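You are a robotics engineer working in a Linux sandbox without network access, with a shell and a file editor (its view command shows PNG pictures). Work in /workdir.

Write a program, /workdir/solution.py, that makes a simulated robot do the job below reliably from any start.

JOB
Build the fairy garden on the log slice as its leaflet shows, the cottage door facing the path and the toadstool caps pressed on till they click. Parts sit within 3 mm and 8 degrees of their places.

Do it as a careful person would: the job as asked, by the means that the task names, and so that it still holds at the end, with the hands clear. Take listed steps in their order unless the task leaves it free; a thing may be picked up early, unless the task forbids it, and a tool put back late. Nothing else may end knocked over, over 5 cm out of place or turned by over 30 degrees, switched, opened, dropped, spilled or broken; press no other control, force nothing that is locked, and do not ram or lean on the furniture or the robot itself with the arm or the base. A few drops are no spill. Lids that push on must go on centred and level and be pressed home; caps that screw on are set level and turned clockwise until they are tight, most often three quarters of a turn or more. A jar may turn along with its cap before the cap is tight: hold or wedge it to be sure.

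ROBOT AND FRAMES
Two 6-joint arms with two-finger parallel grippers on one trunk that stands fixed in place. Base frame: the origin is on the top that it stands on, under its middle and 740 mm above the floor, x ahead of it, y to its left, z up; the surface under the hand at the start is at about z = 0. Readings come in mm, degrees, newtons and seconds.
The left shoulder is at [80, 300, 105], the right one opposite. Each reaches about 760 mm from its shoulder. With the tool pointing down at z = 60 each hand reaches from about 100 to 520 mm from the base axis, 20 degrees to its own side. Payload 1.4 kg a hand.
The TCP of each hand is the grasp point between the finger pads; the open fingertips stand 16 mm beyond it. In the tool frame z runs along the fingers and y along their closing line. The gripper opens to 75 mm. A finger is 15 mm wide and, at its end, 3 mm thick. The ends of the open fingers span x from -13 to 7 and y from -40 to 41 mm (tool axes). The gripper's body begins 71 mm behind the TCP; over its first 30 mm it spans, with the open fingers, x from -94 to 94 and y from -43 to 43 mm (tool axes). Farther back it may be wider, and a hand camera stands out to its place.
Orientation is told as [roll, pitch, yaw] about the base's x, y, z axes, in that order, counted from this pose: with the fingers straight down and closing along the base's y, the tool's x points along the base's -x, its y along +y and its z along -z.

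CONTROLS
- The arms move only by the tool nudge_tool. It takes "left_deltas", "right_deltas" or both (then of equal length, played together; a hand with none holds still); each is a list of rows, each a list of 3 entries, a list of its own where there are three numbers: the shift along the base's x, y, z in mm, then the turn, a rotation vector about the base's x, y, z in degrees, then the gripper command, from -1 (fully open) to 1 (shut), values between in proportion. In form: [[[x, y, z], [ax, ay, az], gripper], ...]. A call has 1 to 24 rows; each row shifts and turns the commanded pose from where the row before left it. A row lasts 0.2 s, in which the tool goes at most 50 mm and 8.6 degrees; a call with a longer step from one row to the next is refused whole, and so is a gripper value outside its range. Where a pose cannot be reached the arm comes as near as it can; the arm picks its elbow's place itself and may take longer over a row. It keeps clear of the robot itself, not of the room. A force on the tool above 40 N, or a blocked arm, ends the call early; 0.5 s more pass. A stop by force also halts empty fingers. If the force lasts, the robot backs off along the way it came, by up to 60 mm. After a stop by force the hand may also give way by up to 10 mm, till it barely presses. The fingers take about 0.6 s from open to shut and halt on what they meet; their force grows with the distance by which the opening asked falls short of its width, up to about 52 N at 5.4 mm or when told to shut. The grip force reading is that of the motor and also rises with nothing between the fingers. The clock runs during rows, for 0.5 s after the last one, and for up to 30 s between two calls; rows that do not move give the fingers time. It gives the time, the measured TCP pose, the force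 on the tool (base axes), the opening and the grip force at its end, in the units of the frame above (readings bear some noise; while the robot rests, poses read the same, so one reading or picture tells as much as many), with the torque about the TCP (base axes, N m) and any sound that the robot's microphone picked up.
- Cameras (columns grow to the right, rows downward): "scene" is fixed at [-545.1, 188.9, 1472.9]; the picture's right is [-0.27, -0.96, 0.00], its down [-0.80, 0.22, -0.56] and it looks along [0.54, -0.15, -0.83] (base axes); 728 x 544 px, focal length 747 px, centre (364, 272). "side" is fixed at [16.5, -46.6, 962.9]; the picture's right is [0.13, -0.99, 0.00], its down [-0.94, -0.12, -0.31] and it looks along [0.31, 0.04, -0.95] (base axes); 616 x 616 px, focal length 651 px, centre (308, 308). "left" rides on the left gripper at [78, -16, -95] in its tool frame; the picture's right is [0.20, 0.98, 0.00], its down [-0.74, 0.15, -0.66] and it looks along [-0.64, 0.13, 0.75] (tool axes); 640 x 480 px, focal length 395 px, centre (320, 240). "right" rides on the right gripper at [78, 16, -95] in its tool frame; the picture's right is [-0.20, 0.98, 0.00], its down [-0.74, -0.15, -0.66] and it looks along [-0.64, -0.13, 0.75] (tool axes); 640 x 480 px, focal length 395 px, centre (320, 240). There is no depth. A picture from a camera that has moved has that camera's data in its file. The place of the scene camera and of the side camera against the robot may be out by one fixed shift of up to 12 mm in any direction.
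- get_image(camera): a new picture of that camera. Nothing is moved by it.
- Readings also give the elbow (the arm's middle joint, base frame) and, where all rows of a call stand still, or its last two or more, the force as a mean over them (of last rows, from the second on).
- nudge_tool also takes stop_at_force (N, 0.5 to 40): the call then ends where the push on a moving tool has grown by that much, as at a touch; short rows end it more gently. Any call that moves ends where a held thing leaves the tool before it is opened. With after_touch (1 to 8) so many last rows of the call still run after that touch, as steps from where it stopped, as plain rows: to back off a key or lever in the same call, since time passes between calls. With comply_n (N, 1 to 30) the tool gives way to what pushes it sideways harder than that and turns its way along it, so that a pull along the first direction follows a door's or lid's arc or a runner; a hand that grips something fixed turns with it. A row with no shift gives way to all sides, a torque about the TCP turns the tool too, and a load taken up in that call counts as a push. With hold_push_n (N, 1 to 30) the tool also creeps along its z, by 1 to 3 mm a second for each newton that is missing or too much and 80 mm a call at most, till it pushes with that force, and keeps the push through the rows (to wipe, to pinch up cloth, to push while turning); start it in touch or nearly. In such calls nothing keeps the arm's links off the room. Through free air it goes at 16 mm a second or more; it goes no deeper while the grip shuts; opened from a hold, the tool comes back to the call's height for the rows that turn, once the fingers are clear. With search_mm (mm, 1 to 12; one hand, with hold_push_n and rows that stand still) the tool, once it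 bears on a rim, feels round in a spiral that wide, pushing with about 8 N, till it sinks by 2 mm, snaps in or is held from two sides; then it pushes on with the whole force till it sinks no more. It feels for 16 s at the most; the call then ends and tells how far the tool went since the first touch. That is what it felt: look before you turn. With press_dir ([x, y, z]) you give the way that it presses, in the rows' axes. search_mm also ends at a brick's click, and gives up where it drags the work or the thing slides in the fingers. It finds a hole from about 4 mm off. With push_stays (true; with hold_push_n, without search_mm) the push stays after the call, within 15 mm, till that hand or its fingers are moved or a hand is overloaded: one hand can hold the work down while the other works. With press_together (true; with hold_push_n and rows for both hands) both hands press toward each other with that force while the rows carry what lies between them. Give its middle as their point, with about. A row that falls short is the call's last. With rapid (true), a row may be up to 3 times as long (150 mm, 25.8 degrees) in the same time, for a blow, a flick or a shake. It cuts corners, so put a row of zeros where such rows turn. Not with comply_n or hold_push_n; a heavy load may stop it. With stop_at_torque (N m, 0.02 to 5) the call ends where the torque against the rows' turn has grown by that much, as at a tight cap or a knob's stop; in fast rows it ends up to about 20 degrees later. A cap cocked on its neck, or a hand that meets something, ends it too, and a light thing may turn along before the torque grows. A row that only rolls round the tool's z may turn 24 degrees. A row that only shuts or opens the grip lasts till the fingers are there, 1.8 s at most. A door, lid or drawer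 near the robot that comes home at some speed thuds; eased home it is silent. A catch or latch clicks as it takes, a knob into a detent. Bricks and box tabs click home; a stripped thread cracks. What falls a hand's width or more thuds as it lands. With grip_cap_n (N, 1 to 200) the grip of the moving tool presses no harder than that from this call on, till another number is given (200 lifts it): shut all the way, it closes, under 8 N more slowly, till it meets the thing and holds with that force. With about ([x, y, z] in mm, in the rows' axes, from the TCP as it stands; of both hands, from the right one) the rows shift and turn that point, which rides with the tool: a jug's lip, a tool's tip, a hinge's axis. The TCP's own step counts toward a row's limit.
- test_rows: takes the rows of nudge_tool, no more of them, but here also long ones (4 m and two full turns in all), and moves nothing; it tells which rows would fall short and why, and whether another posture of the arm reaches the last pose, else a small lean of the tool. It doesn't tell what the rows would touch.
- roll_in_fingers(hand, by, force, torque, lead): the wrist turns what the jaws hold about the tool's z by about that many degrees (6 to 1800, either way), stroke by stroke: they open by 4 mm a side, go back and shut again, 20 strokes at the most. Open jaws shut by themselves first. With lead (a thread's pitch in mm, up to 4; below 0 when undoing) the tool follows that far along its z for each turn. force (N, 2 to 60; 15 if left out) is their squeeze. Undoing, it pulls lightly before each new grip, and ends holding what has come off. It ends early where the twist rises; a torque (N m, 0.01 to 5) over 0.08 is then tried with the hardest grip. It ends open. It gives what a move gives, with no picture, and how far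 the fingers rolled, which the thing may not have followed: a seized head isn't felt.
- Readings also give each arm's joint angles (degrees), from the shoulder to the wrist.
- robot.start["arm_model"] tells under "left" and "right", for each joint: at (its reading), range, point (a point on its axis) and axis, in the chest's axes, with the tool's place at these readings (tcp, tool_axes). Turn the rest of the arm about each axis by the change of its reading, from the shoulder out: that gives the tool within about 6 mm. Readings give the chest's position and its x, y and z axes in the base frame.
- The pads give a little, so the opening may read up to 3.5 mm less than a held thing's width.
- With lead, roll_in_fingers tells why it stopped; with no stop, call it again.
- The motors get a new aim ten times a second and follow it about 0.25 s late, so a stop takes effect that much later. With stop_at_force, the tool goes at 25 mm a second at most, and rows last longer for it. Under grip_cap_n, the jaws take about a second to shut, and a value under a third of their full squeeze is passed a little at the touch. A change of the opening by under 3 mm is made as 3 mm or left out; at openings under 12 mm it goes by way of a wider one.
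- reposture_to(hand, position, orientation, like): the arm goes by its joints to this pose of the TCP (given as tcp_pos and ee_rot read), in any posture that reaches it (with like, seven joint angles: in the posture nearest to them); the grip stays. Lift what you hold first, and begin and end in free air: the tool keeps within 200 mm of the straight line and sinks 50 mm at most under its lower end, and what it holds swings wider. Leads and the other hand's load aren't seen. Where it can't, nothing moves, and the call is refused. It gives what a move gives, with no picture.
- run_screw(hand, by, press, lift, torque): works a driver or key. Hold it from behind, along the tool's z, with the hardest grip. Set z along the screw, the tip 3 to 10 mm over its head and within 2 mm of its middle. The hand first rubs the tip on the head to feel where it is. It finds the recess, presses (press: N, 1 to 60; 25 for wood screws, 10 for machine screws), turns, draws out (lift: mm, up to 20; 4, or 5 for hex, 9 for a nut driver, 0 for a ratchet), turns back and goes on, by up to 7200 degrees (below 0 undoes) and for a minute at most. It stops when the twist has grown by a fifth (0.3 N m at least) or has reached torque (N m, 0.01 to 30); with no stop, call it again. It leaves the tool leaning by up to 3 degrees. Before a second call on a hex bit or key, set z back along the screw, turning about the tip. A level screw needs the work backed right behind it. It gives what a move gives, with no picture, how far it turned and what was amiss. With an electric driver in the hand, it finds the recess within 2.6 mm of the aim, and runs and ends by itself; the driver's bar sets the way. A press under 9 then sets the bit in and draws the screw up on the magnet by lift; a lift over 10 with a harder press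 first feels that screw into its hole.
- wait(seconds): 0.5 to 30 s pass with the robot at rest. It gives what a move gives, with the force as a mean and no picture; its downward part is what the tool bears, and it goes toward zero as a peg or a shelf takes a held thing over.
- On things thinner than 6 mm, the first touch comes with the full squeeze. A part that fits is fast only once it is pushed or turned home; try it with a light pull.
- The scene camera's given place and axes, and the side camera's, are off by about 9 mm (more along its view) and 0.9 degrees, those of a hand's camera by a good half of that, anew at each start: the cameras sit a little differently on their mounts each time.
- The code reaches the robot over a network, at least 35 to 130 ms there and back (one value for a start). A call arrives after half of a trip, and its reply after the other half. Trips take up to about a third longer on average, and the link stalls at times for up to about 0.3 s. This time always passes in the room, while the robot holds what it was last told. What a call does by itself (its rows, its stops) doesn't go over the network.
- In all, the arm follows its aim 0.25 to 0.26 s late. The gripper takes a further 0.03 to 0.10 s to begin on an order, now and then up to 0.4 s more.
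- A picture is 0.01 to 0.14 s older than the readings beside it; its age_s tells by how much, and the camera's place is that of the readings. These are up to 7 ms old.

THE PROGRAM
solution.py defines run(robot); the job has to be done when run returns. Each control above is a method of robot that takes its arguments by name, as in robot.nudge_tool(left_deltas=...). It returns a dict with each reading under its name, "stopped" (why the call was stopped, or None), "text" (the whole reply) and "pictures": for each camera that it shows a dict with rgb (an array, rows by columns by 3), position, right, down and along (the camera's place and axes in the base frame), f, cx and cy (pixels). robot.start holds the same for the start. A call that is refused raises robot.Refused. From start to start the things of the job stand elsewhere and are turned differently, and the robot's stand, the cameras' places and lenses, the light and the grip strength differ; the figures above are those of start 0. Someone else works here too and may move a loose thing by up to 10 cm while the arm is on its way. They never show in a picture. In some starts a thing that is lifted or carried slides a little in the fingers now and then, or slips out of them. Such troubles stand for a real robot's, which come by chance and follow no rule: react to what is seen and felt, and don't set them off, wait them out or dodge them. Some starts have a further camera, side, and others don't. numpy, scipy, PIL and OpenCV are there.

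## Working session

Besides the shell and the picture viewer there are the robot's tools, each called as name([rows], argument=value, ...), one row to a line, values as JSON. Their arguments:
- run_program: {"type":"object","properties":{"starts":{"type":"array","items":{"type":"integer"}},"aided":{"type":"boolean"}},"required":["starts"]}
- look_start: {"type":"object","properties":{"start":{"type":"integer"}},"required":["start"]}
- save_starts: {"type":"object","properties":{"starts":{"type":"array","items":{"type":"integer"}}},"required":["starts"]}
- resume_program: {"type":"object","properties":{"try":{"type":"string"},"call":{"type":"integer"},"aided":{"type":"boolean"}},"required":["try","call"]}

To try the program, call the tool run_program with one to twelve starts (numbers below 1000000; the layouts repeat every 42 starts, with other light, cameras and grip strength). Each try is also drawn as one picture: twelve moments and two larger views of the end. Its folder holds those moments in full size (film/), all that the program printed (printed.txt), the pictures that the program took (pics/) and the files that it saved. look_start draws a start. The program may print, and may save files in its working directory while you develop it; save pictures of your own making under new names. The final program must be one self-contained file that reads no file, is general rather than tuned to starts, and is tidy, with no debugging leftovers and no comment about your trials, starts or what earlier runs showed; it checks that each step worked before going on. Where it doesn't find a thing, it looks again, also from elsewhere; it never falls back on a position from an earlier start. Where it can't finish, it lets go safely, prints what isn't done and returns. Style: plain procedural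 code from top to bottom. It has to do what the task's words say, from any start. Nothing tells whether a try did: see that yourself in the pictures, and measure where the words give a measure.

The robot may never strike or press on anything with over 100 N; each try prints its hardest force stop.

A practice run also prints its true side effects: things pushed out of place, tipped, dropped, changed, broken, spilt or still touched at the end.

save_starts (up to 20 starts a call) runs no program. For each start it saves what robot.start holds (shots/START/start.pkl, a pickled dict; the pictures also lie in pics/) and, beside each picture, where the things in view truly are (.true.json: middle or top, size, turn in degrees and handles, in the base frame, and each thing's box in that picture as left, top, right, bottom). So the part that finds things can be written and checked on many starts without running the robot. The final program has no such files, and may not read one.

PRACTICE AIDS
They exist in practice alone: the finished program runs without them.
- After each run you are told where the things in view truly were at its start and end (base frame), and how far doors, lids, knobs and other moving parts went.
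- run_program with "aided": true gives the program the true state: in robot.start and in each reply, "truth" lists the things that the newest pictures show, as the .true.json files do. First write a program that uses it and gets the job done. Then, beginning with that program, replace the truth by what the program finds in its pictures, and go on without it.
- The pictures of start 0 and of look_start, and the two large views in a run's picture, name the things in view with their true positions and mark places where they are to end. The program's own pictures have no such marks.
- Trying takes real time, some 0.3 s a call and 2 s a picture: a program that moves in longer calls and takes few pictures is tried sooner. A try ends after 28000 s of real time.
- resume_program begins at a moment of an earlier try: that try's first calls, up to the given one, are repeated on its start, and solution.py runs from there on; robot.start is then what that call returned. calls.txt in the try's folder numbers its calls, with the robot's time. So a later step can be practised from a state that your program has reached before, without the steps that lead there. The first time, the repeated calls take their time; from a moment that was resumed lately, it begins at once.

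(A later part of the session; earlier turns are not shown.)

View /workdir/v/a.png

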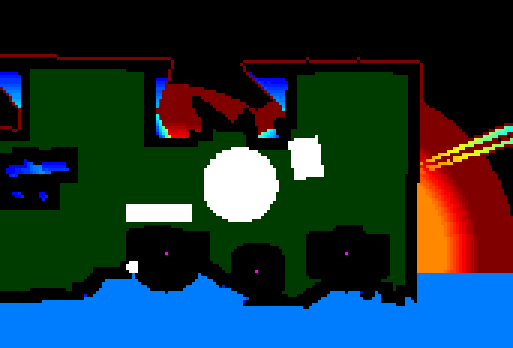

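```bash
cd /workdir && ls && wc -l src/* && cat build.sh && cat src/p6.py
```

```text
__pycache__
a.log
b.log
base.py
build.sh
cal1.pkl
cal1.py
cal2.pkl
cal2.py
cal3.pkl
cal3.py
cal4.py
cal5.pkl
cal5.py
cf.py
col1.py
colfit.py
data.py
dbg.py
dl.py
e1.py
e2.py
e3.py
e4.py
e5.py
e6.py
ed.py
fing1.py
fing2.pkl
fing2.py
fitfk.py
fitshape.py
fv.py
grid.py
grips.py
hand.py
jumps.py
lag.py
lag2.py
mock.py
mock2.py
mont.py
off.py
off2.py
old
pics
ps.log
rect.py
redo.py
rp.py
runs
shots
show.py
shp.py
slips.py
solution.py
src
src_ctx3
src_ctx4
src_ctx5
src_ctx6
src_ctx7
src_ctx8
st.py
start0
stiff.py
survey.py
survey.txt
sv.py
sweep.py
t.py
t1.py
t10.py
t11.py
t12.py
t2.py
t3.py
t4.py
t5.py
t6.py
t7.py
t8.py
t9.py
tr.py
v
    54 src/dev.py
   193 src/p1.py
    44 src/p1b.py
   168 src/p2.py
    47 src/p2a.py
   133 src/p3.py
    73 src/p3a.py
    33 src/p4.py
   450 src/p5.py
   387 src/p6.py
   215 src/p7.py
   245 src/p8.py
    28 src/sv_only.py
    23 src/x1.py
    24 src/x2.py
    26 src/x3.py
  2143 total
#!/bin/bash
cd /workdir/src; cat p1.py p1b.py p2.py p3.py p4.py p5.py p6.py p7.py p8.py dev.py > ../solution.py; python -m py_compile ../solution.py && wc -l ../solution.py


# ---------------------------------------------------------------- moving

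PARK = np.array([-20, -35, 95, 80, 90, 0.0])
JOINT_LEVERS = np.array([7, 7, 6, 4.5, 3.5, 2])
FOOT_ZONES = ((54, 116, 57), (57, 57, 140))
SPHERE = np.unique(unit(grid(*[(-3, -1, 1, 3)] * 3)).round(6), axis=0)


def nudge(job, hand, steps, exact=True):
    """Plays steps of the tool, each a turn and a shift in the base's axes."""
    grip = float(np.clip(1 - job["asked opening"][hand] / 37.5, -1, 1))
    rows = [[step[3:].tolist(), step[:3].tolist(), grip] for step in np.asarray(steps, float)]
    try:
        reply = job["robot"].nudge_tool(**{hand + "_deltas": rows})
    except job["robot"].Refused as refusal:
        raise Setback(f"a move was refused: {refusal}")
    take_in(job, reply)
    if reply["stopped"] or exact and any("out of reach" in key for key in reply):
        raise Setback(f"a move of the {hand} hand ended early: {reply['stopped'] or 'out of reach'}")


def set_opening(job, hand, opening):
    job["asked opening"][hand] = opening
    nudge(job, hand, np.zeros((4, 6)))


def steps_through(hand, joints):
    tools = read_tool(hand, joints)
    return np.c_[twist(tools[1:] @ inverse(tools[:-1]))[:, :3], np.diff(tools[:, :3, 3], axis=0)]


def eased(rows):
    """The shares of a way that are covered after each row, starting and ending gently."""
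    return (1 - np.cos(np.linspace(0, np.pi, int(rows) + 3))) / 2


def glide(job, hand, goal):
    """Moves along a straight line of the joints. A joint may truly be at its end a few degrees before it reads so."""
    start = joints_now(job, hand)
    steps = steps_through(hand, np.linspace(start, goal, 31))
    rows = 48 * max(length(steps[:, :3]).max() / 8.2, length(steps[:, 3:]).max() / 45)
    legs = int(rows / 22) + 1
    for leg in range(legs):
        line = start + np.outer((leg + eased(rows / legs)) / legs, goal - start)
        nudge(job, hand, steps_through(hand, line), exact=False)
        if length((read_tool(hand, line[-1]) - read_tool(hand, joints_now(job, hand)))[:3, 3]) > 50:
            raise Setback(f"the {hand} hand didn't get where it was sent")


def move_tool(job, hand, tool):
    """Moves the tool slowly along a short, straight line."""
    goal = joints_for(hand, tool, job["errors"][hand])
    if joint_room(goal) < 0:
        raise Setback(f"a pose is out of the {hand} arm's reach")
    step = steps_through(hand, np.array([joints_now(job, hand), goal]))[0]
    nudge(job, hand, np.outer(np.diff(eased(length(step * (3, 3, 3, 1, 1, 1)) / 7)), step))


def shell_of(balls):
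    return (balls[:, None, :3] + balls[:, None, 3:] * SPHERE).reshape(-1, 3)


def obstacles_for(job, but=None):
    """A tree of points on everything that stands on the table."""
    skins = [carry(thing["pose"], SHAPES[thing["kind"]]["skin"]) for thing in job["things"] if thing is not but]
    return cKDTree(np.concatenate([shell_of(MAST_BALLS[:9]), job["clutter"], *skins]), balanced_tree=False)


@functools.cache
def rest_of_robot(hand):
    """A tree of points on the mast and on the other arm, parked."""
    centres, radii = arm_balls(OTHER[hand], PARK, NO_ERRORS, hand_balls(OTHER[hand], 75)[::2])
    return cKDTree(shell_of(np.concatenate([np.c_[centres, radii][:-2], MAST_BALLS])))


def gaps_to(tree, centres, radii):
    """How far balls stay from the points of a tree, up to 45 mm."""
    gaps = np.empty(centres.shape[:-1])
    for chosen in (radii < 15, radii >= 15):
        gaps[..., chosen] = tree.query(centres[..., chosen, :], distance_upper_bound=45 + radii[chosen].max(initial=0))[0]
    return np.minimum(gaps - radii, 45)


def gaps_to_robot(hand, joints, in_hand):
    """How far the arm's balls stay from where the robot, going by its readings, won't let them go."""
    centres, radii = arm_balls(hand, joints, NO_ERRORS, in_hand)
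    count = len(in_hand)
    radii[:count] -= 6 * (in_hand[:, 0] > 60)
    gaps = gaps_to(rest_of_robot(hand), centres, radii)
    x, y, z = np.moveaxis(abs(centres[..., :count, :]) - SHOULDER["left"] * (0, 1, 0), -1, 0)
    zones = [np.maximum(np.hypot(centres[..., :count, 0] - SHOULDER["left"][0], y * depth / width) - depth, z - top)
             for depth, width, top in FOOT_ZONES]
    upper_arm = (length(centres[..., :count, None, :] - centres[..., None, -9:-3, :]) - radii[-9:-3]).min(-1)
    gaps[..., :count] = np.minimum(gaps[..., :count], np.min([upper_arm, *zones], 0) - radii[:count])
    return gaps


def gaps_to_things(job, hand, joints, in_hand, obstacles):
    """The arm's balls, and how far each surely stays from the table and the obstacles."""
    centres, radii = arm_balls(hand, joints, job["errors"][hand], in_hand)
    doubts = np.append(0.03 * np.hypot(in_hand[:, 0], in_hand[:, 2] - FINGERTIP), np.full(len(radii) - len(in_hand), 8))
    return centres, radii, np.minimum(centres[..., 2] + 2 - radii, gaps_to(obstacles, centres, radii)) - doubts


def gaps_of(job, hand, joints, in_hand, obstacles):
    """The centres of the arm's balls, and how far each stays from everything."""
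    centres, _, gaps = gaps_to_things(job, hand, joints, in_hand, obstacles)
    return centres[..., :-3, :], np.minimum(gaps, gaps_to_robot(hand, joints, in_hand))[..., :-3]


def balls_in_hand(job, hand):
    """The balls of the hand as it is now, with those of its load."""
    balls = hand_balls(hand, opening_now(job, hand))
    if job["load"] and job["load"]["hand"] == hand:
        skin = SHAPES[job["load"]["kind"]]["skin"]
        points = carry(job["load"]["pose"], skin[::len(skin) // 40])
        balls = np.concatenate([balls, np.c_[points, np.full(len(points), 4)]])
    return balls


def robot_allows(job, hand, path):
    """Asks the robot whether it can follow this path of the joints without meeting itself."""
    count = 24 // (len(path) - 1)
    joints = [path[:1]] + [np.linspace(first, second, count + 1)[1:] for first, second in zip(path, path[1:])]
    rows = [[step[3:].tolist(), step[:3].tolist(), -1] for step in steps_through(hand, np.concatenate(joints))]
    try:
        text = job["robot"].test_rows(**{hand + "_deltas": rows})["text"]
    except job["robot"].Refused:
        return False
    if "fall short" in text: say("veto", hand, path, text)
    return "fall short" not in text or "at its end" in text


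def way_points(job, hand, ends):
    """Postures that a path may pass through: the two ends, raised and folded versions of them, and mixtures."""
    raised = solve_joints(hand, shifted(np.outer((25, 55, 100), Z))[:, None] @ read_tool(hand, ends)).reshape(-1, 6)
    folded = np.where([0, 1, 1, 1, 1, 0], PARK, ends)
    stops = np.concatenate([ends, raised, np.linspace(ends, folded, 5)[1:].reshape(-1, 6)])
    stops = stops[np.append([True, True], joint_room(stops[2:]) > 3)]
    pairs = stops[job["random"].integers(len(stops), size=(2, 60))]
    mixed = pairs[0] + job["random"].random((60, 6)) * (pairs[1] - pairs[0]) + job["random"].normal(0, 6, (60, 6))
    return np.concatenate([stops, mixed[joint_room(mixed) > 3]])


def find_path(job, hand, goal, clearance):
    """The shortest path through way points that keeps so many mm clear, or at least gains room from its ends on."""
    obstacles, in_hand = obstacles_for(job), balls_in_hand(job, hand)
    stops = way_points(job, hand, np.array([joints_now(job, hand), goal]))
    end_centres, end_gaps = gaps_of(job, hand, stops[:2], in_hand, obstacles)

    def free(joints):
        centres, gaps = gaps_of(job, hand, joints, in_hand, obstacles)
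        needed = (end_gaps[:, None] - 2 + clearance / 130 * length(centres - end_centres[:, None])).min(0)
        floor = min(end_centres[..., 2].min() - 3, 80)
        return (gaps > np.minimum(needed, clearance)).all(1) & (centres[..., 2].min(1) > floor)

    @functools.cache
    def leg_free(first, second):
        line = np.linspace(stops[first], stops[second], int(spans[first, second] / 12) + 4)
        return free(line[2::4]).all() and free(line).all()

    stops = stops[free(stops)]
    spans = length((stops[:, None] - stops) * JOINT_LEVERS)
    costs = spans + 250
    for _ in range(200):
        before = dijkstra(costs, indices=0, return_predecessors=True)[1]
        route = [1]
        while route[0] > 0:
            route.insert(0, before[route[0]])
        if route[0] < 0:
            return None
        legs = list(zip(route, route[1:]))
        blocked = next((leg for leg in legs if not leg_free(*leg)), None) or next(
            (leg for count, leg in enumerate(legs, 2) if not robot_allows(job, hand, stops[route[:count]])), None)
        if not blocked:
            return stops[route[1:]]
        costs[blocked] = costs[blocked[::-1]] = np.inf
    return None


def travel(job, hand, goal):
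    """Takes an arm round all obstacles to a posture, after parking the other arm."""
    for arm, posture in ((OTHER[hand], PARK), (hand, goal)):
        if abs(joints_now(job, arm) - posture).max() > (8 if arm != hand else 0.5):
            paths = (find_path(job, arm, posture, clearance) for clearance in (20, 14, 9, 5))
            path = next((path for path in paths if path is not None), None)
            if path is None:
                raise Setback(f"the {arm} arm found no free way")
            say("travel", arm, path.round())
            for stop in path:
                glide(job, arm, stop)


def look_at(job, hands, point, distance, side=Z):
    """Takes a view of a point from a new posture, at about this distance and from about this side, if it can."""
    angles = job["random"].uniform((-180, -40, -45), (180, 40, 45), (1500, 3)).T
    ranges = distance * job["random"].uniform(0.85, 1.25, 1500)
    spots = carry(CAMERA_MOUNT["left"], np.outer(ranges, (0, -0.28, 0.96))) * (1, 0, 1)
    tools = frame(np.outer(angles[0], Z), point) @ turned(X, angles[1]) @ turned(Y, angles[2]) @ DOWN @ shifted(-spots)
    options, obstacles = [], obstacles_for(job)
    for hand in hands:
        joints = joints_for(hand, tools, job["errors"][hand])
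        able = joint_room(joints) > 6
        joints, eyes = joints[able], (tools[able] @ CAMERA_MOUNT[hand])[:, :3, 3]
        earlier = np.array([PARK] + [view["joints"] for view in job["views"] if view["hand"] == hand])
        costs = angle_between(eyes - point, side) / 25 + length((joints - joints_now(job, hand)) * JOINT_LEVERS) / 500
        costs += 4 * np.exp(-length((joints[:, None] - earlier) * JOINT_LEVERS).min(1) / 200)
        order = np.argsort(costs)[:150]
        gaps = gaps_of(job, hand, joints[order], balls_in_hand(job, hand), obstacles)[1].min(1)
        sight_lines = point + unit(eyes[order] - point) * np.linspace(60, 0.8 * distance, 8)[:, None, None]
        for tree, margin in ((obstacles, 12), (rest_of_robot(hand), 30)):
            costs[order] += 3 * (tree.query(sight_lines, distance_upper_bound=margin)[0] < margin).any(0)
        options += [(costs[index], hand, joints[index]) for index in order[gaps > 21]]
    if options:
        _, hand, joints = min(options, key=lambda option: option[0])
        travel(job, hand, joints)
        look(job, hand)


# ---------------------------------------------------------------- choosing grasps

# The grips of each kind: height on its axis, turn of the closing line, width, how far the fingertips go beyond that
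# point, and the cost of a grip that is less sure.
GRIPS = {"cottage": [(height, turn * Z, width, bite, cost) for turn, width in ((0, 44), (90, 50), (180, 44), (270, 50))
                     for height, bite, cost in ((49, 12, 0), (54, 3, 1.5))],
         "roof": [(23, 0 * Z, 54.6, 12, 0), (12, 90 * Z, 66.8, 3, 1), (29, 0 * Z, 54.6, 3, 1.5)],
         "pot": [(28, 0 * Z, 16.5, 12, 0), (31, 0 * Z, 17, 3, 1.5)],
         "stem": [(30, 0 * Z, 16, 12, 0), (35, 0 * Z, 15, 3, 1.5), (18, 0 * Z, 16.5, 12, 2),
                  (23.5, 90 * X, 47, 12, 2), (23.5, -90 * X, 47, 12, 2)],
         "cap": [(6.5, 0 * Z, 32, 4.5, 0)], "lantern": [(68, 0 * Z, 15.5, 12, 0)],
         "fence": [(33, 90 * Z, 52, 12, 0), (36, 0 * Z, 6.8, 12, 0)],
         "arch": [(53, 90 * Z, 52, 12, 0), (76, 0 * Z, 10, 7, 0)]}
FINGERTIP = 16
HOVER = 42


def turns_of(kind, pose):
    """The poses in which a thing looks the same as in this one."""
    return pose @ turned(Z, np.arange(0, 360, KINDS[kind][1]))


def best_tool(job, hand, tools, opening, obstacles, slack=0):
    """The best of these tool poses to come down to and to leave upward again, after its cost."""
    tools = tools[(tools[:, 2, 2] < -0.35) & (abs(tools[:, 2, 1]) < (0.45 if opening else 1))]
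    joints = joints_for(hand, shifted(np.outer((0, 14, HOVER), Z))[:, None] @ tools, job["errors"][hand])
    room = joint_room(joints).min(0)
    able = (room > 2) & (np.ptp(joints, axis=0).max(1) < 35)
    if not able.any():
        return np.inf, None
    tools, joints, in_hand = tools[able], joints[:, able], hand_balls(hand, opening)
    _, radii, gaps = gaps_to_things(job, hand, joints, in_hand, obstacles)
    gaps, radii = gaps.min(0)[:, :-3], radii[:-3].clip(max=25)
    own_gaps = gaps_to_robot(hand, joints, in_hand)[..., :-3].min((0, 2))
    costs = np.exp(1 - gaps / (0.7 + radii / 6)) @ radii / 12 + 5 * np.exp(-own_gaps / 5)
    costs += 2 * np.exp(-room[able] / 8) + (tools[:, 2, 1] / (0.3 if opening else 0.6)) ** 2
    costs[(gaps.min(1) < -slack) | (own_gaps < -4 - slack)] = np.inf
    sight_lines = carry(tools, np.linspace((3, 0, 16), CAMERA_MOUNT[hand][:3, 3], 12))
    costs += 2 * (obstacles.query(sight_lines[:, 2:], distance_upper_bound=6)[0] < 6).any(1)
    for shunned in job["shunned"][hand]:
        costs += 5 * np.exp(-length(joints[0] - shunned) / 20)
    return costs.min(), tools[costs.argmin()]


def holds_for(kind, poses):
    """Tool poses in a thing's frame that come from above at all these poses of it, the cheapest first.

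    In a tight spot the fingers may meet a thing askew; it then rights itself between them as they shut."""
    holds = []
    for height, turn, width, deepest, doubt in GRIPS[kind]:
        grip = frame(turn, height * Z)
        leaning = grip @ turned(Y, np.arange(-180, 180, 3.0) if turn[0] == 0 else [0]) @ DOWN
        costs, bites = np.full(len(leaning), 1.0 * doubt), np.full(len(leaning), 1.0 * deepest)
        for pose in poses:
            tools = turns_of(kind, pose)[:, None] @ leaning
            tools = tools[tools[..., 2, 2].argmin(0), range(len(leaning))]
            leans = np.degrees(np.arctan2(-tools[:, 2, 0], -tools[:, 2, 2]))
            costs += np.where((abs(leans) < 67) & (abs(tools[:, 2, 1]) < 0.2), ((leans - 7) / 35) ** 2, np.inf)
            above = tools[:, 2, 3] - carry(pose, SHAPES[kind]["corners"])[:, 2].min()
            bites = np.minimum(bites, (above - 0.8 - 7 * abs(tools[:, 2, 0])) / np.maximum(-tools[:, 2, 2], 0.1))
        for skew in (0, -11, 11, -22, 22) if kind in ("cottage", "pot", "stem") and turn[0] == 0 else (0,):
            holds += [{"cost": cost + (deepest - bite) / 8 + abs(skew) ** 0.3, "width": width,
                       "hold": hold @ shifted((bite - FINGERTIP) * Z), "skew": grip @ turned(X, skew) @ inverse(grip),
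                       "opening": min(width + 8 + deepest / 2 + abs(skew) / 7, 75)}
                      for cost, bite, hold in list(zip(costs, bites, leaning))[::2 if skew else 1] if cost < np.inf]
    return sorted(holds, key=lambda hold: hold["cost"])


def plan_grasp(job, thing, start, goal, known, ceiling=np.inf):
    """The cheapest grasp with which one hand could take a thing from start to goal; none unless under the ceiling."""
    kind, best, obstacles = thing["kind"], {"cost": ceiling}, obstacles_for(job, thing)
    for hold in holds_for(kind, (start, goal)):
        for hand in HANDS:
            cost, tools = hold["cost"], []
            for pose, tool in ((start, hold["skew"] @ hold["hold"]), (goal, hold["hold"])):
                if cost < best["cost"] - 0.3:
                    key = hand, (pose @ tool).tobytes(), hold["opening"]
                    if key not in known:
                        known[key] = best_tool(job, hand, turns_of(kind, pose) @ tool, hold["opening"], obstacles)
                    cost, tools = cost + known[key][0], tools + [known[key][1]]
            if len(tools) == 2 and cost < best["cost"]:
                best = {**hold, "cost": cost, "hand": hand, "tool": tools[0], "goal": goal}
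    return best


def free_spots(job, thing, goal, count):
    """Bare places on the table with room around them, handy for the arms that are nearest to the thing and goal."""
    cells = job["bare cells"]
    room = obstacles_for(job, thing).query(cells + 20 * Z, distance_upper_bound=130)[0]
    costs = np.where(room > 55, job["random"].normal(0, 15, len(cells)) - 2 * np.minimum(room, 130), np.inf)
    for pose in (thing["pose"], goal):
        shoulder = min(SHOULDER.values(), key=lambda shoulder: length(shoulder - pose[:3, 3]))
        costs += np.maximum(abs(length((cells - shoulder)[:, :2]) - 330), 50)
    for _ in range(count):
        spot = cells[costs.argmin()]
        costs[length(cells - spot) < 110] = np.inf
        yield spot


def stops_for(job, thing, goal):
    """Poses in which a thing can be set down to be gripped anew: on the table, or in a free slot of its holder."""
    kind, start = thing["kind"], thing["pose"]
    slots = [place_on(holder, *slot) for holder in things_of(job, "fence holder")
             for slot in SOCKETS["fence holder"].get(kind, [])]
    stops = [slot for slot in slots if vacant(job, kind, slot)]
    for spot in free_spots(job, thing, goal, 3):
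        rests = rest_poses(kind, spot, 45)
        stops += [rest for rest in rests if rest[2, 2] > 0.99 and start[2, 2] > -0.5] or rests
        stops += [rest for rest in rests if start[2, 2] < 0.9 and abs(rest[2, 2]) < 0.2
                  and abs(rest[2, :3] @ start[2, :3]) > 0.9]
    return stops


def plan_move(job, thing, goal, most_stops=2):
    """A grasp that takes a thing to the goal or, where that is awkward, to a stop from which it goes better."""
    known, useful = {}, []
    best = plan_grasp(job, thing, thing["pose"], goal, known)
    total = best["cost"] - 3
    for stop in stops_for(job, thing, goal) if total > 1.5 else []:
        second = plan_grasp(job, thing, stop, goal, known, total - 1)
        if "hand" in second:
            useful.append(({**second, "start": stop}))
            first = plan_grasp(job, thing, thing["pose"], stop, known, total - second["cost"])
            if "hand" in first:
                best, total = first, first["cost"] + second["cost"] - 1
    for second in sorted(useful, key=lambda grasp: grasp["cost"])[:3] if most_stops > 1 else []:
        if "hand" not in best:
            best = plan_move(job, thing, second["start"], most_stops - 1)
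    return best


def tools_behind(thing, heading, height):
    """Poses of the shut fingers at all leans, with their tips at this height and just short of a thing."""
    leans, turns, backs = grid(range(-20, 65, 4), (90, -90), range(10, 70, 2)).T
    tips = frame(np.outer(leans, Y), height * Z - np.outer(backs, X)) @ turned(Z, turns) @ DOWN
    tools = frame(heading * Z, middle_of(thing) * (1, 1, 0)) @ tips @ shifted(-FINGERTIP * Z)
    tools, finger = tools.reshape(-1, 30, 4, 4), hand_balls("left", 0)[:2 * len(FINGER_BALLS)]
    skin = cKDTree(carry(thing["pose"], SHAPES[thing["kind"]]["skin"]))
    clear = gaps_to(skin, carry(tools, finger[:, :3]), finger[:, 3]).min(-1) > 6 - height / 2.5
    return tools[range(len(tools)), clear.argmax(1)][clear.any(1)]


def plan_shove(job, thing):
    """A hand, a pose of its shut fingers behind a thing and a stroke that pushes the thing to a handier place.

    Far out, the fingers lie too flat to get down behind it, and they rake it in by its top."""
    middle, obstacles = middle_of(thing) * (1, 1, 0), obstacles_for(job, thing)
    skin, options = carry(thing["pose"], SHAPES[thing["kind"]]["skin"][::5]), []
    for heading, way, share in grid(range(0, 360, 6), (40, 80), (0.3, 0.55, 0.8)):
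        stroke = way * turned(Z, heading)[:3, 0] - 5 * (share - 0.3) * Z
        gaps = obstacles.query(skin + np.linspace(0 * stroke, stroke, 9)[:, None], distance_upper_bound=50)[0].min(1)
        if gaps.min() >= min(gaps[0] - 1, 10) and length(job["bare cells"] - middle - stroke).min() < 30:
            costs = {hand: abs(length((middle + stroke - SHOULDER[hand])[:2]) - 330) / 4 for hand in HANDS}
            hand, height = min(costs, key=costs.get), max(4, share * min(skin[:, 2].max(), 19))
            options.append((costs[hand] - min(gaps[-1], 50) / 10 + 10 * share, hand, heading, height, stroke))
    best, plan = np.inf, None
    for cost, hand, heading, height, stroke in sorted(options, key=lambda option: option[0])[:150]:
        tools = tools_behind(thing, heading, height) if cost < best else []
        effort, tool = best_tool(job, hand, tools, 0, obstacles) if len(tools) else (np.inf, None)
        for part in (0.5, 1) if cost + effort < best else ():
            effort += best_tool(job, hand, shifted([part * stroke]) @ tool, 0, obstacles)[0]
        if cost + effort < best:
            best, plan = cost + effort, (hand, tool, stroke)
    if not plan:
        raise Setback(f"the {thing['kind']} can neither be gripped nor pushed where it is")
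    return plan
```

```bash
cd /workdir && cat src/p7.py src/p8.py src/dev.py
```

```text
# ---------------------------------------------------------------- handling

# How deep each kind goes into its seat, and the thing that the seat is measured from.
ENTRIES = {"cottage": (10, "slice"), "roof": (8, "cottage"), "pot": (10, "roof"), "stem": (11, "slice"),
           "cap": (8, "slice"), "lantern": (11, "slice"), "fence": (11, "slice"), "arch": (11, "slice")}
# Where to feel for a seat, in mm along and across the line of sight.
TRIES = ((0, 0), (0, 0), (1.4, 0), (-1.4, 0), (0, 1.2), (0, -1.2))
# Degrees that the joints give to a N m.
JOINT_GIVE = np.array([0.72, 0.72, 0.72, 5.7, 5.7, 5.7])


def observe(job, view, thing, trusted=False):
    """The pose at which a view shows a thing at rest.

    If the thing is hidden, or trusted and merely hard to make out, the things round it stand in for it."""
    fit = sight(job, view, thing)
    say("observe", thing["kind"], fit["quality"], fit["edges"], fit["share"], fit["count"], fit.get("change"))
    if borne_out(fit):
        add_sighting(job, view, thing, fit)
        return view["camera"] @ fit["pose"]
    if fit["share"] * fit["count"] > 12 and not trusted:
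        raise Setback(f"the {thing['kind']} isn't where it was")
    seen = []
    for other in job["things"]:
        if 0 < length(middle_of(other) - middle_of(thing)) < 150 and view_worth(view, other["kind"], other["pose"]):
            fit = sight(job, view, other)
            if borne_out(fit):
                add_sighting(job, view, other, fit)
                seen.append((other, fit))
    shifts = [fit["count"] * (middle_of({**other, "pose": view["camera"] @ fit["pose"]}) - middle_of(other))
              for other, fit in seen]
    say("stand-ins", [(other["kind"], fit["count"], round(fit["quality"], 2), (s / fit["count"]).round(1).tolist()) for (other, fit), s in zip(seen, shifts)])
    return shifted(sum(shifts, np.zeros(3)) / (20 + sum(fit["count"] for _, fit in seen))) @ thing["pose"]


def follow_load(view, shape, pose, others, tool):
    """Finds the load's pose in a view by its edges. It may have slid or swung far, if the colours say so too."""
    def refit(turn, slide, spread, reach, bonus):
        start = tool @ frame(turn * Y, slide * np.array([0.6, 0, 0.8])) @ inverse(tool) @ pose
        covariance = np.diag(spread * np.array([0.2, 1, 0.2, 1, 0.2, 1])) ** 2
        fit = fit_edges(view, shape, start, others, tool, covariance, start, reach)
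        return {**fit, "mark": fit["edges"] + bonus}

    fits = [refit(0, 0, 0.001, 2, 0.05), refit(0, 0, 1, 3.5, 0), refit(0, 0, 1.5, 8, -0.02)]
    best = max(fits, key=lambda fit: fit["mark"])
    say("follow", np.array([fit["edges"] for fit in fits]))
    if max(fit["edges"] for fit in fits) > 0.6:
        return best
    fits = [best] + [refit(turn, slide, 4, 8, -0.12) for turn, slide in grid((-14, 0, 14), (-4, 0, 4, 8))]
    return max(fits, key=lambda fit: fit["mark"] + colours_agree(view, shape, fit["pose"], others)[0])


def look_with_load(job):
    """A view from the hand with the load, in which the load's pose in the fingers is measured anew."""
    load = job["load"]
    hand, kind = load["hand"], load["kind"]
    view = take_view(job, hand)
    tool = inverse(true_mount(hand, job["errors"][hand]))
    others = scene_for(job, view, {"kind": kind, "pose": tool_now(job, hand) @ load["pose"]})
    others.append((solid(finger_pieces(view["opening"], 62)), tool))
    fit = follow_load(view, SHAPES[kind], tool @ load["pose"], others, tool)
    say("load", kind, fit["edges"], fit["count"], twist(inverse(tool) @ fit["pose"] @ inverse(load["pose"])), view["opening"])
    load["pose"] = inverse(tool) @ fit["pose"]
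    return hide_robot(job, view)


def rise(job, hand):
    """Lifts the tool straight up to hovering height, or as far as the arm reaches."""
    tools = shifted(np.outer(np.linspace(0, HOVER, 8), Z)) @ tool_now(job, hand)
    able = np.cumprod(joint_room(joints_for(hand, tools, job["errors"][hand])) > 0.5).sum()
    move_tool(job, hand, tools[max(able - 1, 0)])


def pick_up(job, thing, grasp):
    """Comes down round a thing, guided by the camera, grips it and lifts it."""
    hand, kind, width, opening = grasp["hand"], thing["kind"], grasp["width"], grasp["opening"]
    hold = inverse(thing["pose"]) @ grasp["tool"]
    set_opening(job, hand, opening)
    travel(job, hand, joints_for(hand, shifted(HOVER * Z) @ grasp["tool"], job["errors"][hand]))
    for height in (12, 0):
        pose = observe(job, look(job, hand), thing)
        move_tool(job, hand, shifted(height * Z) @ pose @ hold)
    held = inverse(tool_now(job, hand)) @ pose @ hold @ inverse(grasp["hold"])
    set_opening(job, hand, 0)
    say("gripped", kind, width, opening_now(job, hand), twist(held @ grasp["hold"]))
    if not width - 4.5 < opening_now(job, hand) < width + 3:
        set_opening(job, hand, opening)
        raise Setback(f"the fingers didn't shut on the {kind} as they should")
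    forget(job, thing)
    job["load"] = {"hand": hand, "kind": kind, "opening": opening, "setbacks": 0,
                   "pose": shifted(-carry(held, [SHAPES[kind]["middle"]])[0] * Y) @ held}
    rise(job, hand)
    look_with_load(job)


def shove(job, thing):
    """Pushes a thing over the table with the shut fingers, and finds it again."""
    hand, tool, stroke = plan_shove(job, thing)
    say("shove", hand, twist(tool), stroke)
    set_opening(job, hand, 0)
    travel(job, hand, joints_for(hand, shifted(HOVER * Z) @ tool, job["errors"][hand]))
    for height in (12, 0):
        shift = (observe(job, look(job, hand), thing) - thing["pose"])[:3, 3]
        move_tool(job, hand, shifted(shift + height * Z) @ tool)
    move_tool(job, hand, shifted(shift + stroke) @ tool)
    job["focus"] = middle_of(thing) + 0.8 * stroke
    forget(job, thing)
    move_tool(job, hand, shifted(shift + 0.9 * stroke + 6 * Z) @ tool)
    rise(job, hand)


def handiest(job, poses):
    """The best tool pose that gives the load one of these poses, after its cost."""
    load = job["load"]
    return best_tool(job, load["hand"], poses @ inverse(load["pose"]), load["opening"], obstacles_for(job), 2)


def hover_over(job, poses):
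    """Carries the load to a place above the handiest of these poses, and gives that pose."""
    load = job["load"]
    cost, tool = handiest(job, poses)
    if cost == np.inf:
        load["setbacks"] += 2
        raise Setback(f"the {load['kind']} can't be put there as it is held")
    job["focus"] = (tool @ load["pose"])[:3, 3]
    travel(job, load["hand"], joints_for(load["hand"], shifted(HOVER * Z) @ tool, job["errors"][load["hand"]]))
    return tool @ load["pose"]


def move_load(job, pose):
    move_tool(job, job["load"]["hand"], pose @ inverse(job["load"]["pose"]))


def load_misses(job, pose):
    """How far the corners of the load's foot are from where this pose has them."""
    corners = SHAPES[job["load"]["kind"]]["corners"]
    foot = corners[corners[:, 2] < 0.5]
    return carry(tool_now(job, job["load"]["hand"]) @ job["load"]["pose"], foot) - carry(pose, foot)


def let_go(job, pose):
    """Opens the fingers, leaves the load at this pose and checks that it has stayed there."""
    load, job["load"], job["views"] = job["load"], None, []
    thing = add_thing(job, load["kind"], pose, 1.5)
    set_opening(job, load["hand"], load["opening"])
    rise(job, load["hand"])
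    observe(job, look(job, load["hand"]), thing)


def put_down(job, poses):
    """Sets the load down on the table, in the handiest of these poses."""
    pose = hover_over(job, poses)
    look_with_load(job)
    move_load(job, shifted(6 * Z) @ pose)
    move_load(job, shifted(-1.5 * Z) @ pose)
    let_go(job, pose)


def press(job, most, clicks):
    """Pushes the load straight down, ever harder, till it clicks or with this many newtons, and lets off again.

    The arm is soft, so each joint is aimed as far on as it gives way to such a push."""
    hand = job["load"]["hand"]
    joints = joints_now(job, hand)
    links = link_poses(hand, joints)
    axes = (links[:, :3, :3] @ JOINT_AXES[hand][..., None])[..., 0]
    levers = (read_tool(hand, joints) @ job["load"]["pose"])[:3, 3] - links[:, :3, 3]
    give = (JOINT_GIVE + job["errors"][hand][SAG]) * (np.cross(axes, levers) @ -Z) / 1000
    steps, done = steps_through(hand, joints + np.outer(np.arange(0, 48.1, 1.5), give)), 0
    before = tool_now(job, hand)
    while done < most / 1.5 and job["clicks"] == clicks and length(job["reply"][hand + "_contact_force"]) < 33:
        nudge(job, hand, steps[done:done + 4])
        done += 4
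        say("press", 1.5 * done, job["reply"][hand + "_contact_force"], twist(tool_now(job, hand) @ inverse(before))[:3], (tool_now(job, hand) - before)[:3, 3], joints_now(job, hand) - joints, give * 1.5 * done)
    if done:
        nudge(job, hand, -steps[:done][::-1].reshape(-1, 2, 6).sum(1))


def insert(job, goal, base):
    """Lines the load up over its seat in the base by the camera, lowers it in and presses it home.

    Gives its pose there."""
    hand, kind, clicks = job["load"]["hand"], job["load"]["kind"], job["clicks"]
    depth = ENTRIES[kind][0]
    seat = inverse(base["pose"]) @ hover_over(job, turns_of(kind, goal))
    for tries, (along, across) in enumerate(TRIES):
        for number in range(6):
            view = look_with_load(job)
            goal = observe(job, view, base, tries + number > 0) @ seat
            way = unit((goal - view["camera"])[:3, 3] * (1, 1, 0))
            goal = shifted(along * way + across * np.cross(Z, way)) @ goal
            misses = load_misses(job, shifted((depth + 4) * Z) @ goal)
            say("line up", misses.mean(0), length(misses * (1, 1, 0.3)).max())
            if length(misses * (1, 1, 0.3)).max() < 0.6 + 0.15 * number:
                break
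            move_load(job, shifted((depth + 4) * Z) @ goal)
        move_load(job, goal)
        say("lowered", load_misses(job, goal).mean(0), job["reply"][hand + "_contact_force"])
        press(job, 6, clicks)
        say("pressed", load_misses(job, goal).mean(0), job["reply"][hand + "_contact_force"])
        if load_misses(job, goal)[:, 2].mean() < depth / 2:
            if kind == "cap":
                press(job, 48, clicks)
                if job["clicks"] > clicks:
                    return base["pose"] @ seat
            else:
                goal = observe(job, look_with_load(job), base, True) @ seat
                misses = load_misses(job, goal)
                say("seated", kind, misses.mean(0), misses.mean(0) @ way, misses[:, 2].max())
                if misses[:, 2].max() < 3:
                    return base["pose"] @ seat
        move_tool(job, hand, shifted((depth + 6) * Z) @ tool_now(job, hand))
    raise Setback(f"the {kind} didn't go into its seat")


# ---------------------------------------------------------------- looking round

# Postures, high above everything, from which a hand's camera sees its side of the table.
SURVEY = np.array([(-10, -38, 91, 82, 75, 80), (-45, -33, 91, 82, 90, 90), (-50, -23, 96, 82, 35, 105),
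                   (-110, -28, 96, 82, 50, 105), (-60, -38, 96, 82, 80, 102), (20, -33, 86, 82, 85, 95),
                   (30, -38, 91, 82, 100, 105), (45, -33, 91, 82, 75, 95), (60, -33, 96, 82, 65, 102),
                   (85, -38, 91, 82, 90, 95), (-20, -33, 91, 82, 105, -95)])


def raise_arm(job, hand):
    """Takes an arm from its starting place straight up and then to its parking place."""
    joints = joints_now(job, hand)
    x, y = read_tool(hand, joints)[:2, 3]
    raised = frame(-SIDE[hand] * joints[0] * Z, (x, y, 315)) @ turned(Y, -38) @ DOWN
    glide(job, hand, np.append(solve_joints(hand, raised)[:5], joints[5]))
    glide(job, hand, PARK)


def survey(job, scatter):
    """Takes views of the whole table, from postures that are scattered by so many degrees."""
    views = []
    for hand in HANDS:
        for number, joints in enumerate(SURVEY):
            joints = joints + job["random"].uniform(-scatter, scatter, 6) * (1, 0, 0, 0, 1, 0.5)
            (glide if number else travel)(job, hand, joints)
            views.append(take_view(job, hand))
        glide(job, hand, PARK)
    return views


def find_the_rest(job):
    """Searches the views for what is lacking, and looks closely where there are signs of it."""
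    for kind in COUNTS:
        visited = []
        while True:
            leads = [lead for lead in search(job, kind) if all(length(lead - other) > 40 for other in visited)
                     and min(length(lead - shoulder) for shoulder in SHOULDER.values()) < 800]
            if not leads or len(visited) == 3:
                break
            visited.append(leads[0])
            look_at(job, HANDS, leads[0], 260)


def find_everything(job, first):
    """Surveys the table and maps all that is on it. The first time, the cameras' mounts are measured too."""
    job["views"] = []
    views = survey(job, 0 if first else 10)
    if first:
        for hand in HANDS:
            find_mount(job, hand)
        adjust(job)
    for view in views:
        hide_robot(job, view)
    for kind in COUNTS:
        search(job, kind)
    if lacking(job, "slice"):
        raise Setback("the log slice wasn't found")
    map_clutter(job)
    find_the_rest(job)
    map_clutter(job)
    say("found", [(t["kind"], middle_of(t).round().tolist()) for t in job["things"]], [k for k in COUNTS if lacking(job, k)])


def is_gone(job, thing):
    """Whether the views show that a thing has left its place. Where they are in doubt, it is looked at closely."""
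    for looks in range(3):
        fits = [sight(job, view, thing) for view in best_views(job, thing["kind"], thing["pose"], 4)]
        fits = [fit for fit in fits if fit["share"] > 0.3]
        if fits: say("stock", thing["kind"], mean_quality(fits), [(round(float(f["quality"]), 2), round(float(f["share"]), 2)) for f in fits])
        if not fits or any(map(borne_out, fits)):
            return False
        if looks == 2 or sum(fit["share"] for fit in fits) > 1.8 and mean_quality(fits) < 0.1:
            return True
        look_at(job, HANDS, middle_of(thing), 240)


def bears_a_part(job, thing):
    offsets = np.array([middle_of(other) - middle_of(thing) for other in job["things"]])
    return thing["kind"] not in TOPS and ((length(offsets[:, :2]) < 5) & (offsets[:, 2] > 15)).any()


def take_stock(job, point):
    """Looks afresh round a point, forgets the things that are no longer there and searches for them nearby."""
    job["views"] = []
    for _ in range(3):
        look_at(job, HANDS, point, 280)
    for thing in sorted(job["things"], key=lambda thing: -middle_of(thing)[2]):
        if not bears_a_part(job, thing) and is_gone(job, thing):
            reach = SHAPES[thing["kind"]]["radius"] if thing["kind"] in TOPS else 1
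            job["things"] = [other for other in job["things"] if length(middle_of(other) - middle_of(thing)) > reach]
    find_the_rest(job)


def check_door(job, cottage):
    """Makes sure which wall of the cottage has the door, by looking from further sides till it shows."""
    blue, cream = COLOUR_NAMES.index("blue"), COLOUR_NAMES.index("cream")
    for looks in range(3):
        poses = cottage["pose"] @ turned(Z, np.arange(0, 360, 90))
        doors, scores = carry(poses, grid((-4, 0, 4), [-23], (16, 22, 28))), np.array([0.2, 0, 0.1, 0])
        for view in best_views(job, "cottage", cottage["pose"], 8):
            facing = (unit(doors[:, 4] - view["camera"][:3, 3]) * poses[:, :3, 1]).sum(1)
            likeness = LIKENESS[bins_of(view, doors)].mean(1)
            scores += np.clip(2 * facing - 0.3, 0, 1) * (likeness[:, blue] - likeness[:, cream])
        best = scores.argmax()
        say("door", scores)
        if scores[best] > 0.8 or scores[(best + 2) % 4] < -1.5 and best % 2 == 0 or looks == 2:
            break
        look_at(job, HANDS, middle_of(cottage), 200, Z - poses[best, :3, 1] * (-1) ** looks)
    if best:
        forget(job, cottage)
        confirm(job, "cottage", poses[best], 5)
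    for cottage in things_of(job, "cottage"):
        cottage["door seen"] = True


# ---------------------------------------------------------------- the job

# How many steps, recoveries included, may be spent on one part.
MOST_ROUNDS = 26


def sits_in(job, thing, seat):
    """Whether a part is in this seat. A cap is only so once it has clicked."""
    if thing["kind"] == "cap" and seat not in job["pressed seats"]:
        return False
    offsets = twist(inverse(turns_of(thing["kind"], place_on(things_of(job, "slice")[0], *seat))) @ thing["pose"])
    return ((length(offsets[:, :3]) < 10) & (length(offsets[:, 3:]) < 5)).any()


def open_steps(job):
    """The kinds and seats that are still to be done, in the leaflet's order."""
    return [(kind, seat) for kind, seats in SEATS.items() for seat in seats
            if lacking(job, "slice") or not any(sits_in(job, thing, seat) for thing in things_of(job, kind))]


def loose_things(job, kind):
    return [thing for thing in things_of(job, kind) if not any(sits_in(job, thing, seat) for seat in SEATS[kind])]


def put_aside(job):
    """Sets the load down on a free spot of the table: upright if it can stand and the grasp allows it, or else lying.

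    What can't be laid down as it is held is stood up all the same, and left to tip over."""
    load = job["load"]
    kind, pose = load["kind"], tool_now(job, load["hand"]) @ load["pose"]
    spots = list(free_spots(job, {"kind": kind, "pose": pose}, pose, 5))
    resting = np.concatenate([turns_of(kind, rest) for spot in spots for rest in rest_poses(kind, spot, 30)])
    upright = np.concatenate([frame(np.outer(range(0, 360, 30), Z), spot) for spot in spots])
    stands = UPRIGHT in KINDS[kind][2] and handiest(job, upright)[0] < 8
    put_down(job, upright if stands or handiest(job, resting)[0] == np.inf else resting)


def do_step(job, kind, seat):
    """Does the next thing that it takes to get a part of this kind into the seat."""
    say("======", kind, seat)
    cottages = [cottage for cottage in things_of(job, "cottage") if "door seen" not in cottage]
    if job["load"] and (job["load"]["kind"] != kind or job["load"]["setbacks"] > 2):
        put_aside(job)
    elif lacking(job, "slice") or not (job["load"] or loose_things(job, kind)):
        find_everything(job, not job["landmarks"])
        if lacking(job, "slice") or not (job["load"] or loose_things(job, kind)) and lacking(job, kind):
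            raise Setback(f"a {kind} wasn't found")
    elif job["load"]:
        base = things_of(job, ENTRIES[kind][1])[0]
        goal = place_on(things_of(job, "slice")[0], *seat)
        if base["kind"] != "slice":
            goal = shifted((goal - base["pose"])[2, 3] * Z) @ base["pose"]
        pose = insert(job, goal, base)
        job["pressed seats"].add(seat)
        let_go(job, pose)
    elif cottages:
        check_door(job, cottages[0])
    else:
        job["views"], goal, things = [], place_on(things_of(job, "slice")[0], *seat), loose_things(job, kind)
        thing = min(things, key=lambda thing: len(things) > 1 and plan_grasp(job, thing, thing["pose"], goal, {}, 5)["cost"])
        grasp, job["focus"] = plan_move(job, thing, goal), middle_of(thing)
        if "hand" not in grasp:
            shove(job, thing)
            take_stock(job, job["focus"])
            return
        say("plan", middle_of(thing), grasp["hand"], grasp["cost"], grasp["width"], np.degrees(np.arcsin(-grasp["tool"][2, 0])), twist(grasp["skew"])[:3], grasp["goal"] is goal)
        pick_up(job, thing, grasp)
        if grasp["goal"] is not goal and kind in SOCKETS["fence holder"] and grasp["goal"][2, 2] > 0.99:
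            let_go(job, insert(job, grasp["goal"], things_of(job, "fence holder")[0]))
        elif grasp["goal"] is not goal:
            put_down(job, turns_of(kind, grasp["goal"]))


def back_off(job):
    """After a setback: lifts the hand that was at work as far as it goes, and marks its posture as one to avoid."""
    if job["load"]:
        job["load"]["setbacks"] += 1
    for hand in HANDS:
        job["shunned"][hand].append(joints_now(job, hand))
        if tool_now(job, hand)[2, 3] < 170:
            with contextlib.suppress(Setback):
                rise(job, hand)


def clear_hands(job):
    """Sets down what is still held and parks the arms."""
    for _ in range(4):
        try:
            if job["load"]:
                put_aside(job)
            travel(job, "left", PARK)
            return
        except Setback as setback:
            print("Setback:", setback)
            back_off(job)


def run(robot):
    job = {"robot": robot, "reply": robot.start, "random": np.random.default_rng(0), "clicks": 0,
           "errors": {hand: USUAL_ERRORS.copy() for hand in HANDS},
           "usual errors": {hand: USUAL_ERRORS.copy() for hand in HANDS},
           "asked opening": {hand: 75 for hand in HANDS}, "shunned": {hand: [] for hand in HANDS},
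           "views": [], "sightings": [], "landmarks": [], "things": [], "clutter": np.zeros((0, 3)),
           "load": None, "focus": None, "pressed seats": set()}
    JOB[:] = [job]
    for hand in HANDS:
        raise_arm(job, hand)
    rounds, shaken, checked = collections.Counter(), False, False
    while rounds[len(job["pressed seats"])] < MOST_ROUNDS and (open_steps(job) or not checked):
        rounds[len(job["pressed seats"])] += 1
        try:
            if shaken:
                shaken = False
                back_off(job)
                if job["focus"] is not None:
                    take_stock(job, job["focus"])
            elif open_steps(job):
                checked = False
                do_step(job, *open_steps(job)[0])
            else:
                take_stock(job, middle_of(things_of(job, "slice")[0]))
                checked = True
        except Setback as setback:
            say("SETBACK", setback)
            print("Setback:", setback)
            shaken = True
    clear_hands(job)
    print("Not done: " + ", ".join(kind for kind, _ in open_steps(job)) if open_steps(job) else "The garden is built.")


# ---- development wrapper
import pickle, time, traceback
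class Logged:
    def __init__(self, robot):
        self.robot, self.log, self.Refused = robot, [], robot.Refused
        self.start = {k: v for k, v in robot.start.items() if k != "truth"}
    def __getattr__(self, name):
        def call(**kw):
            try:
                r = getattr(self.robot, name)(**kw)
            except self.Refused as e:
                self.log.append((name, kw, str(e))); raise
            self.log.append((name, kw, {**r, "pictures": {c: {k: v for k, v in p.items() if k != "rgb"} for c, p in r.get("pictures", {}).items()}}))
            NOW[:] = [r.get("time_s", NOW[0]), len(self.log)]
            return {k: v for k, v in r.items() if k != "truth"}
        return call
NOW = [0, 0]
def say(*a):
    with open("say.txt", "a") as f:
        print("%d %.0fs" % (NOW[1], NOW[0]), *[np.round(x, 2).tolist() if isinstance(x, (np.ndarray, float, np.floating)) else x for x in a], file=f)
plain_run = run
def run(robot):
    logged = Logged(robot)
    try:
        plain_run(logged)
    except Exception:
        say(traceback.format_exc()); print(traceback.format_exc()[-600:])
    say("cpu", time.process_time())
    pickle.dump(({**robot.start, "pictures": {}}, logged.log), open("log.pkl", "wb"))
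JOB = []
import sys, zlib
FITS, plain_measure, plain_take, plain_run2 = [], measure, take_view, run
def take_view(job, hand):
    view = plain_take(job, hand); view["call"] = NOW[1]
    return view
plain_follow = follow_load
def follow_load(view, shape, pose, others, tool):
    kind = next(k for k in SHAPES if SHAPES[k] is shape)
    return record(plain_follow(view, shape, pose, others, tool), view, kind, pose, others, tool, None)
def measure(view, kind, pose, others, pivot, covariance):
    return record(plain_measure(view, kind, pose, others, pivot, covariance), view, kind, pose, others, pivot, covariance)
def record(fit, view, kind, pose, others, pivot, covariance):
    names = [sys._getframe(n).f_code.co_name for n in (2, 3, 4)]
    kinds = [(next((k for k in SHAPES if SHAPES[k] is s), view["opening"]), p) for s, p in others]
    FITS.append(dict(i=NOW[1], call=view["call"], hand=view["hand"], focal=view["focal"], camera=view["camera"], opening=view["opening"], joints=view["joints"],
                     mask=zlib.compress(np.packbits(view["bins"] == HIDDEN).tobytes(), 1), kind=kind, pose=pose, others=kinds, pivot=pivot, cov=covariance, fit=fit, caller=names))
    return fit
def run(robot):
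    plain_run2(robot)
    pickle.dump(FITS, open("fits.pkl", "wb"))
    job = {k: v for k, v in JOB[0].items() if k not in ("robot", "views", "reply")}
    pickle.dump(job, open("job.pkl", "wb"))
```

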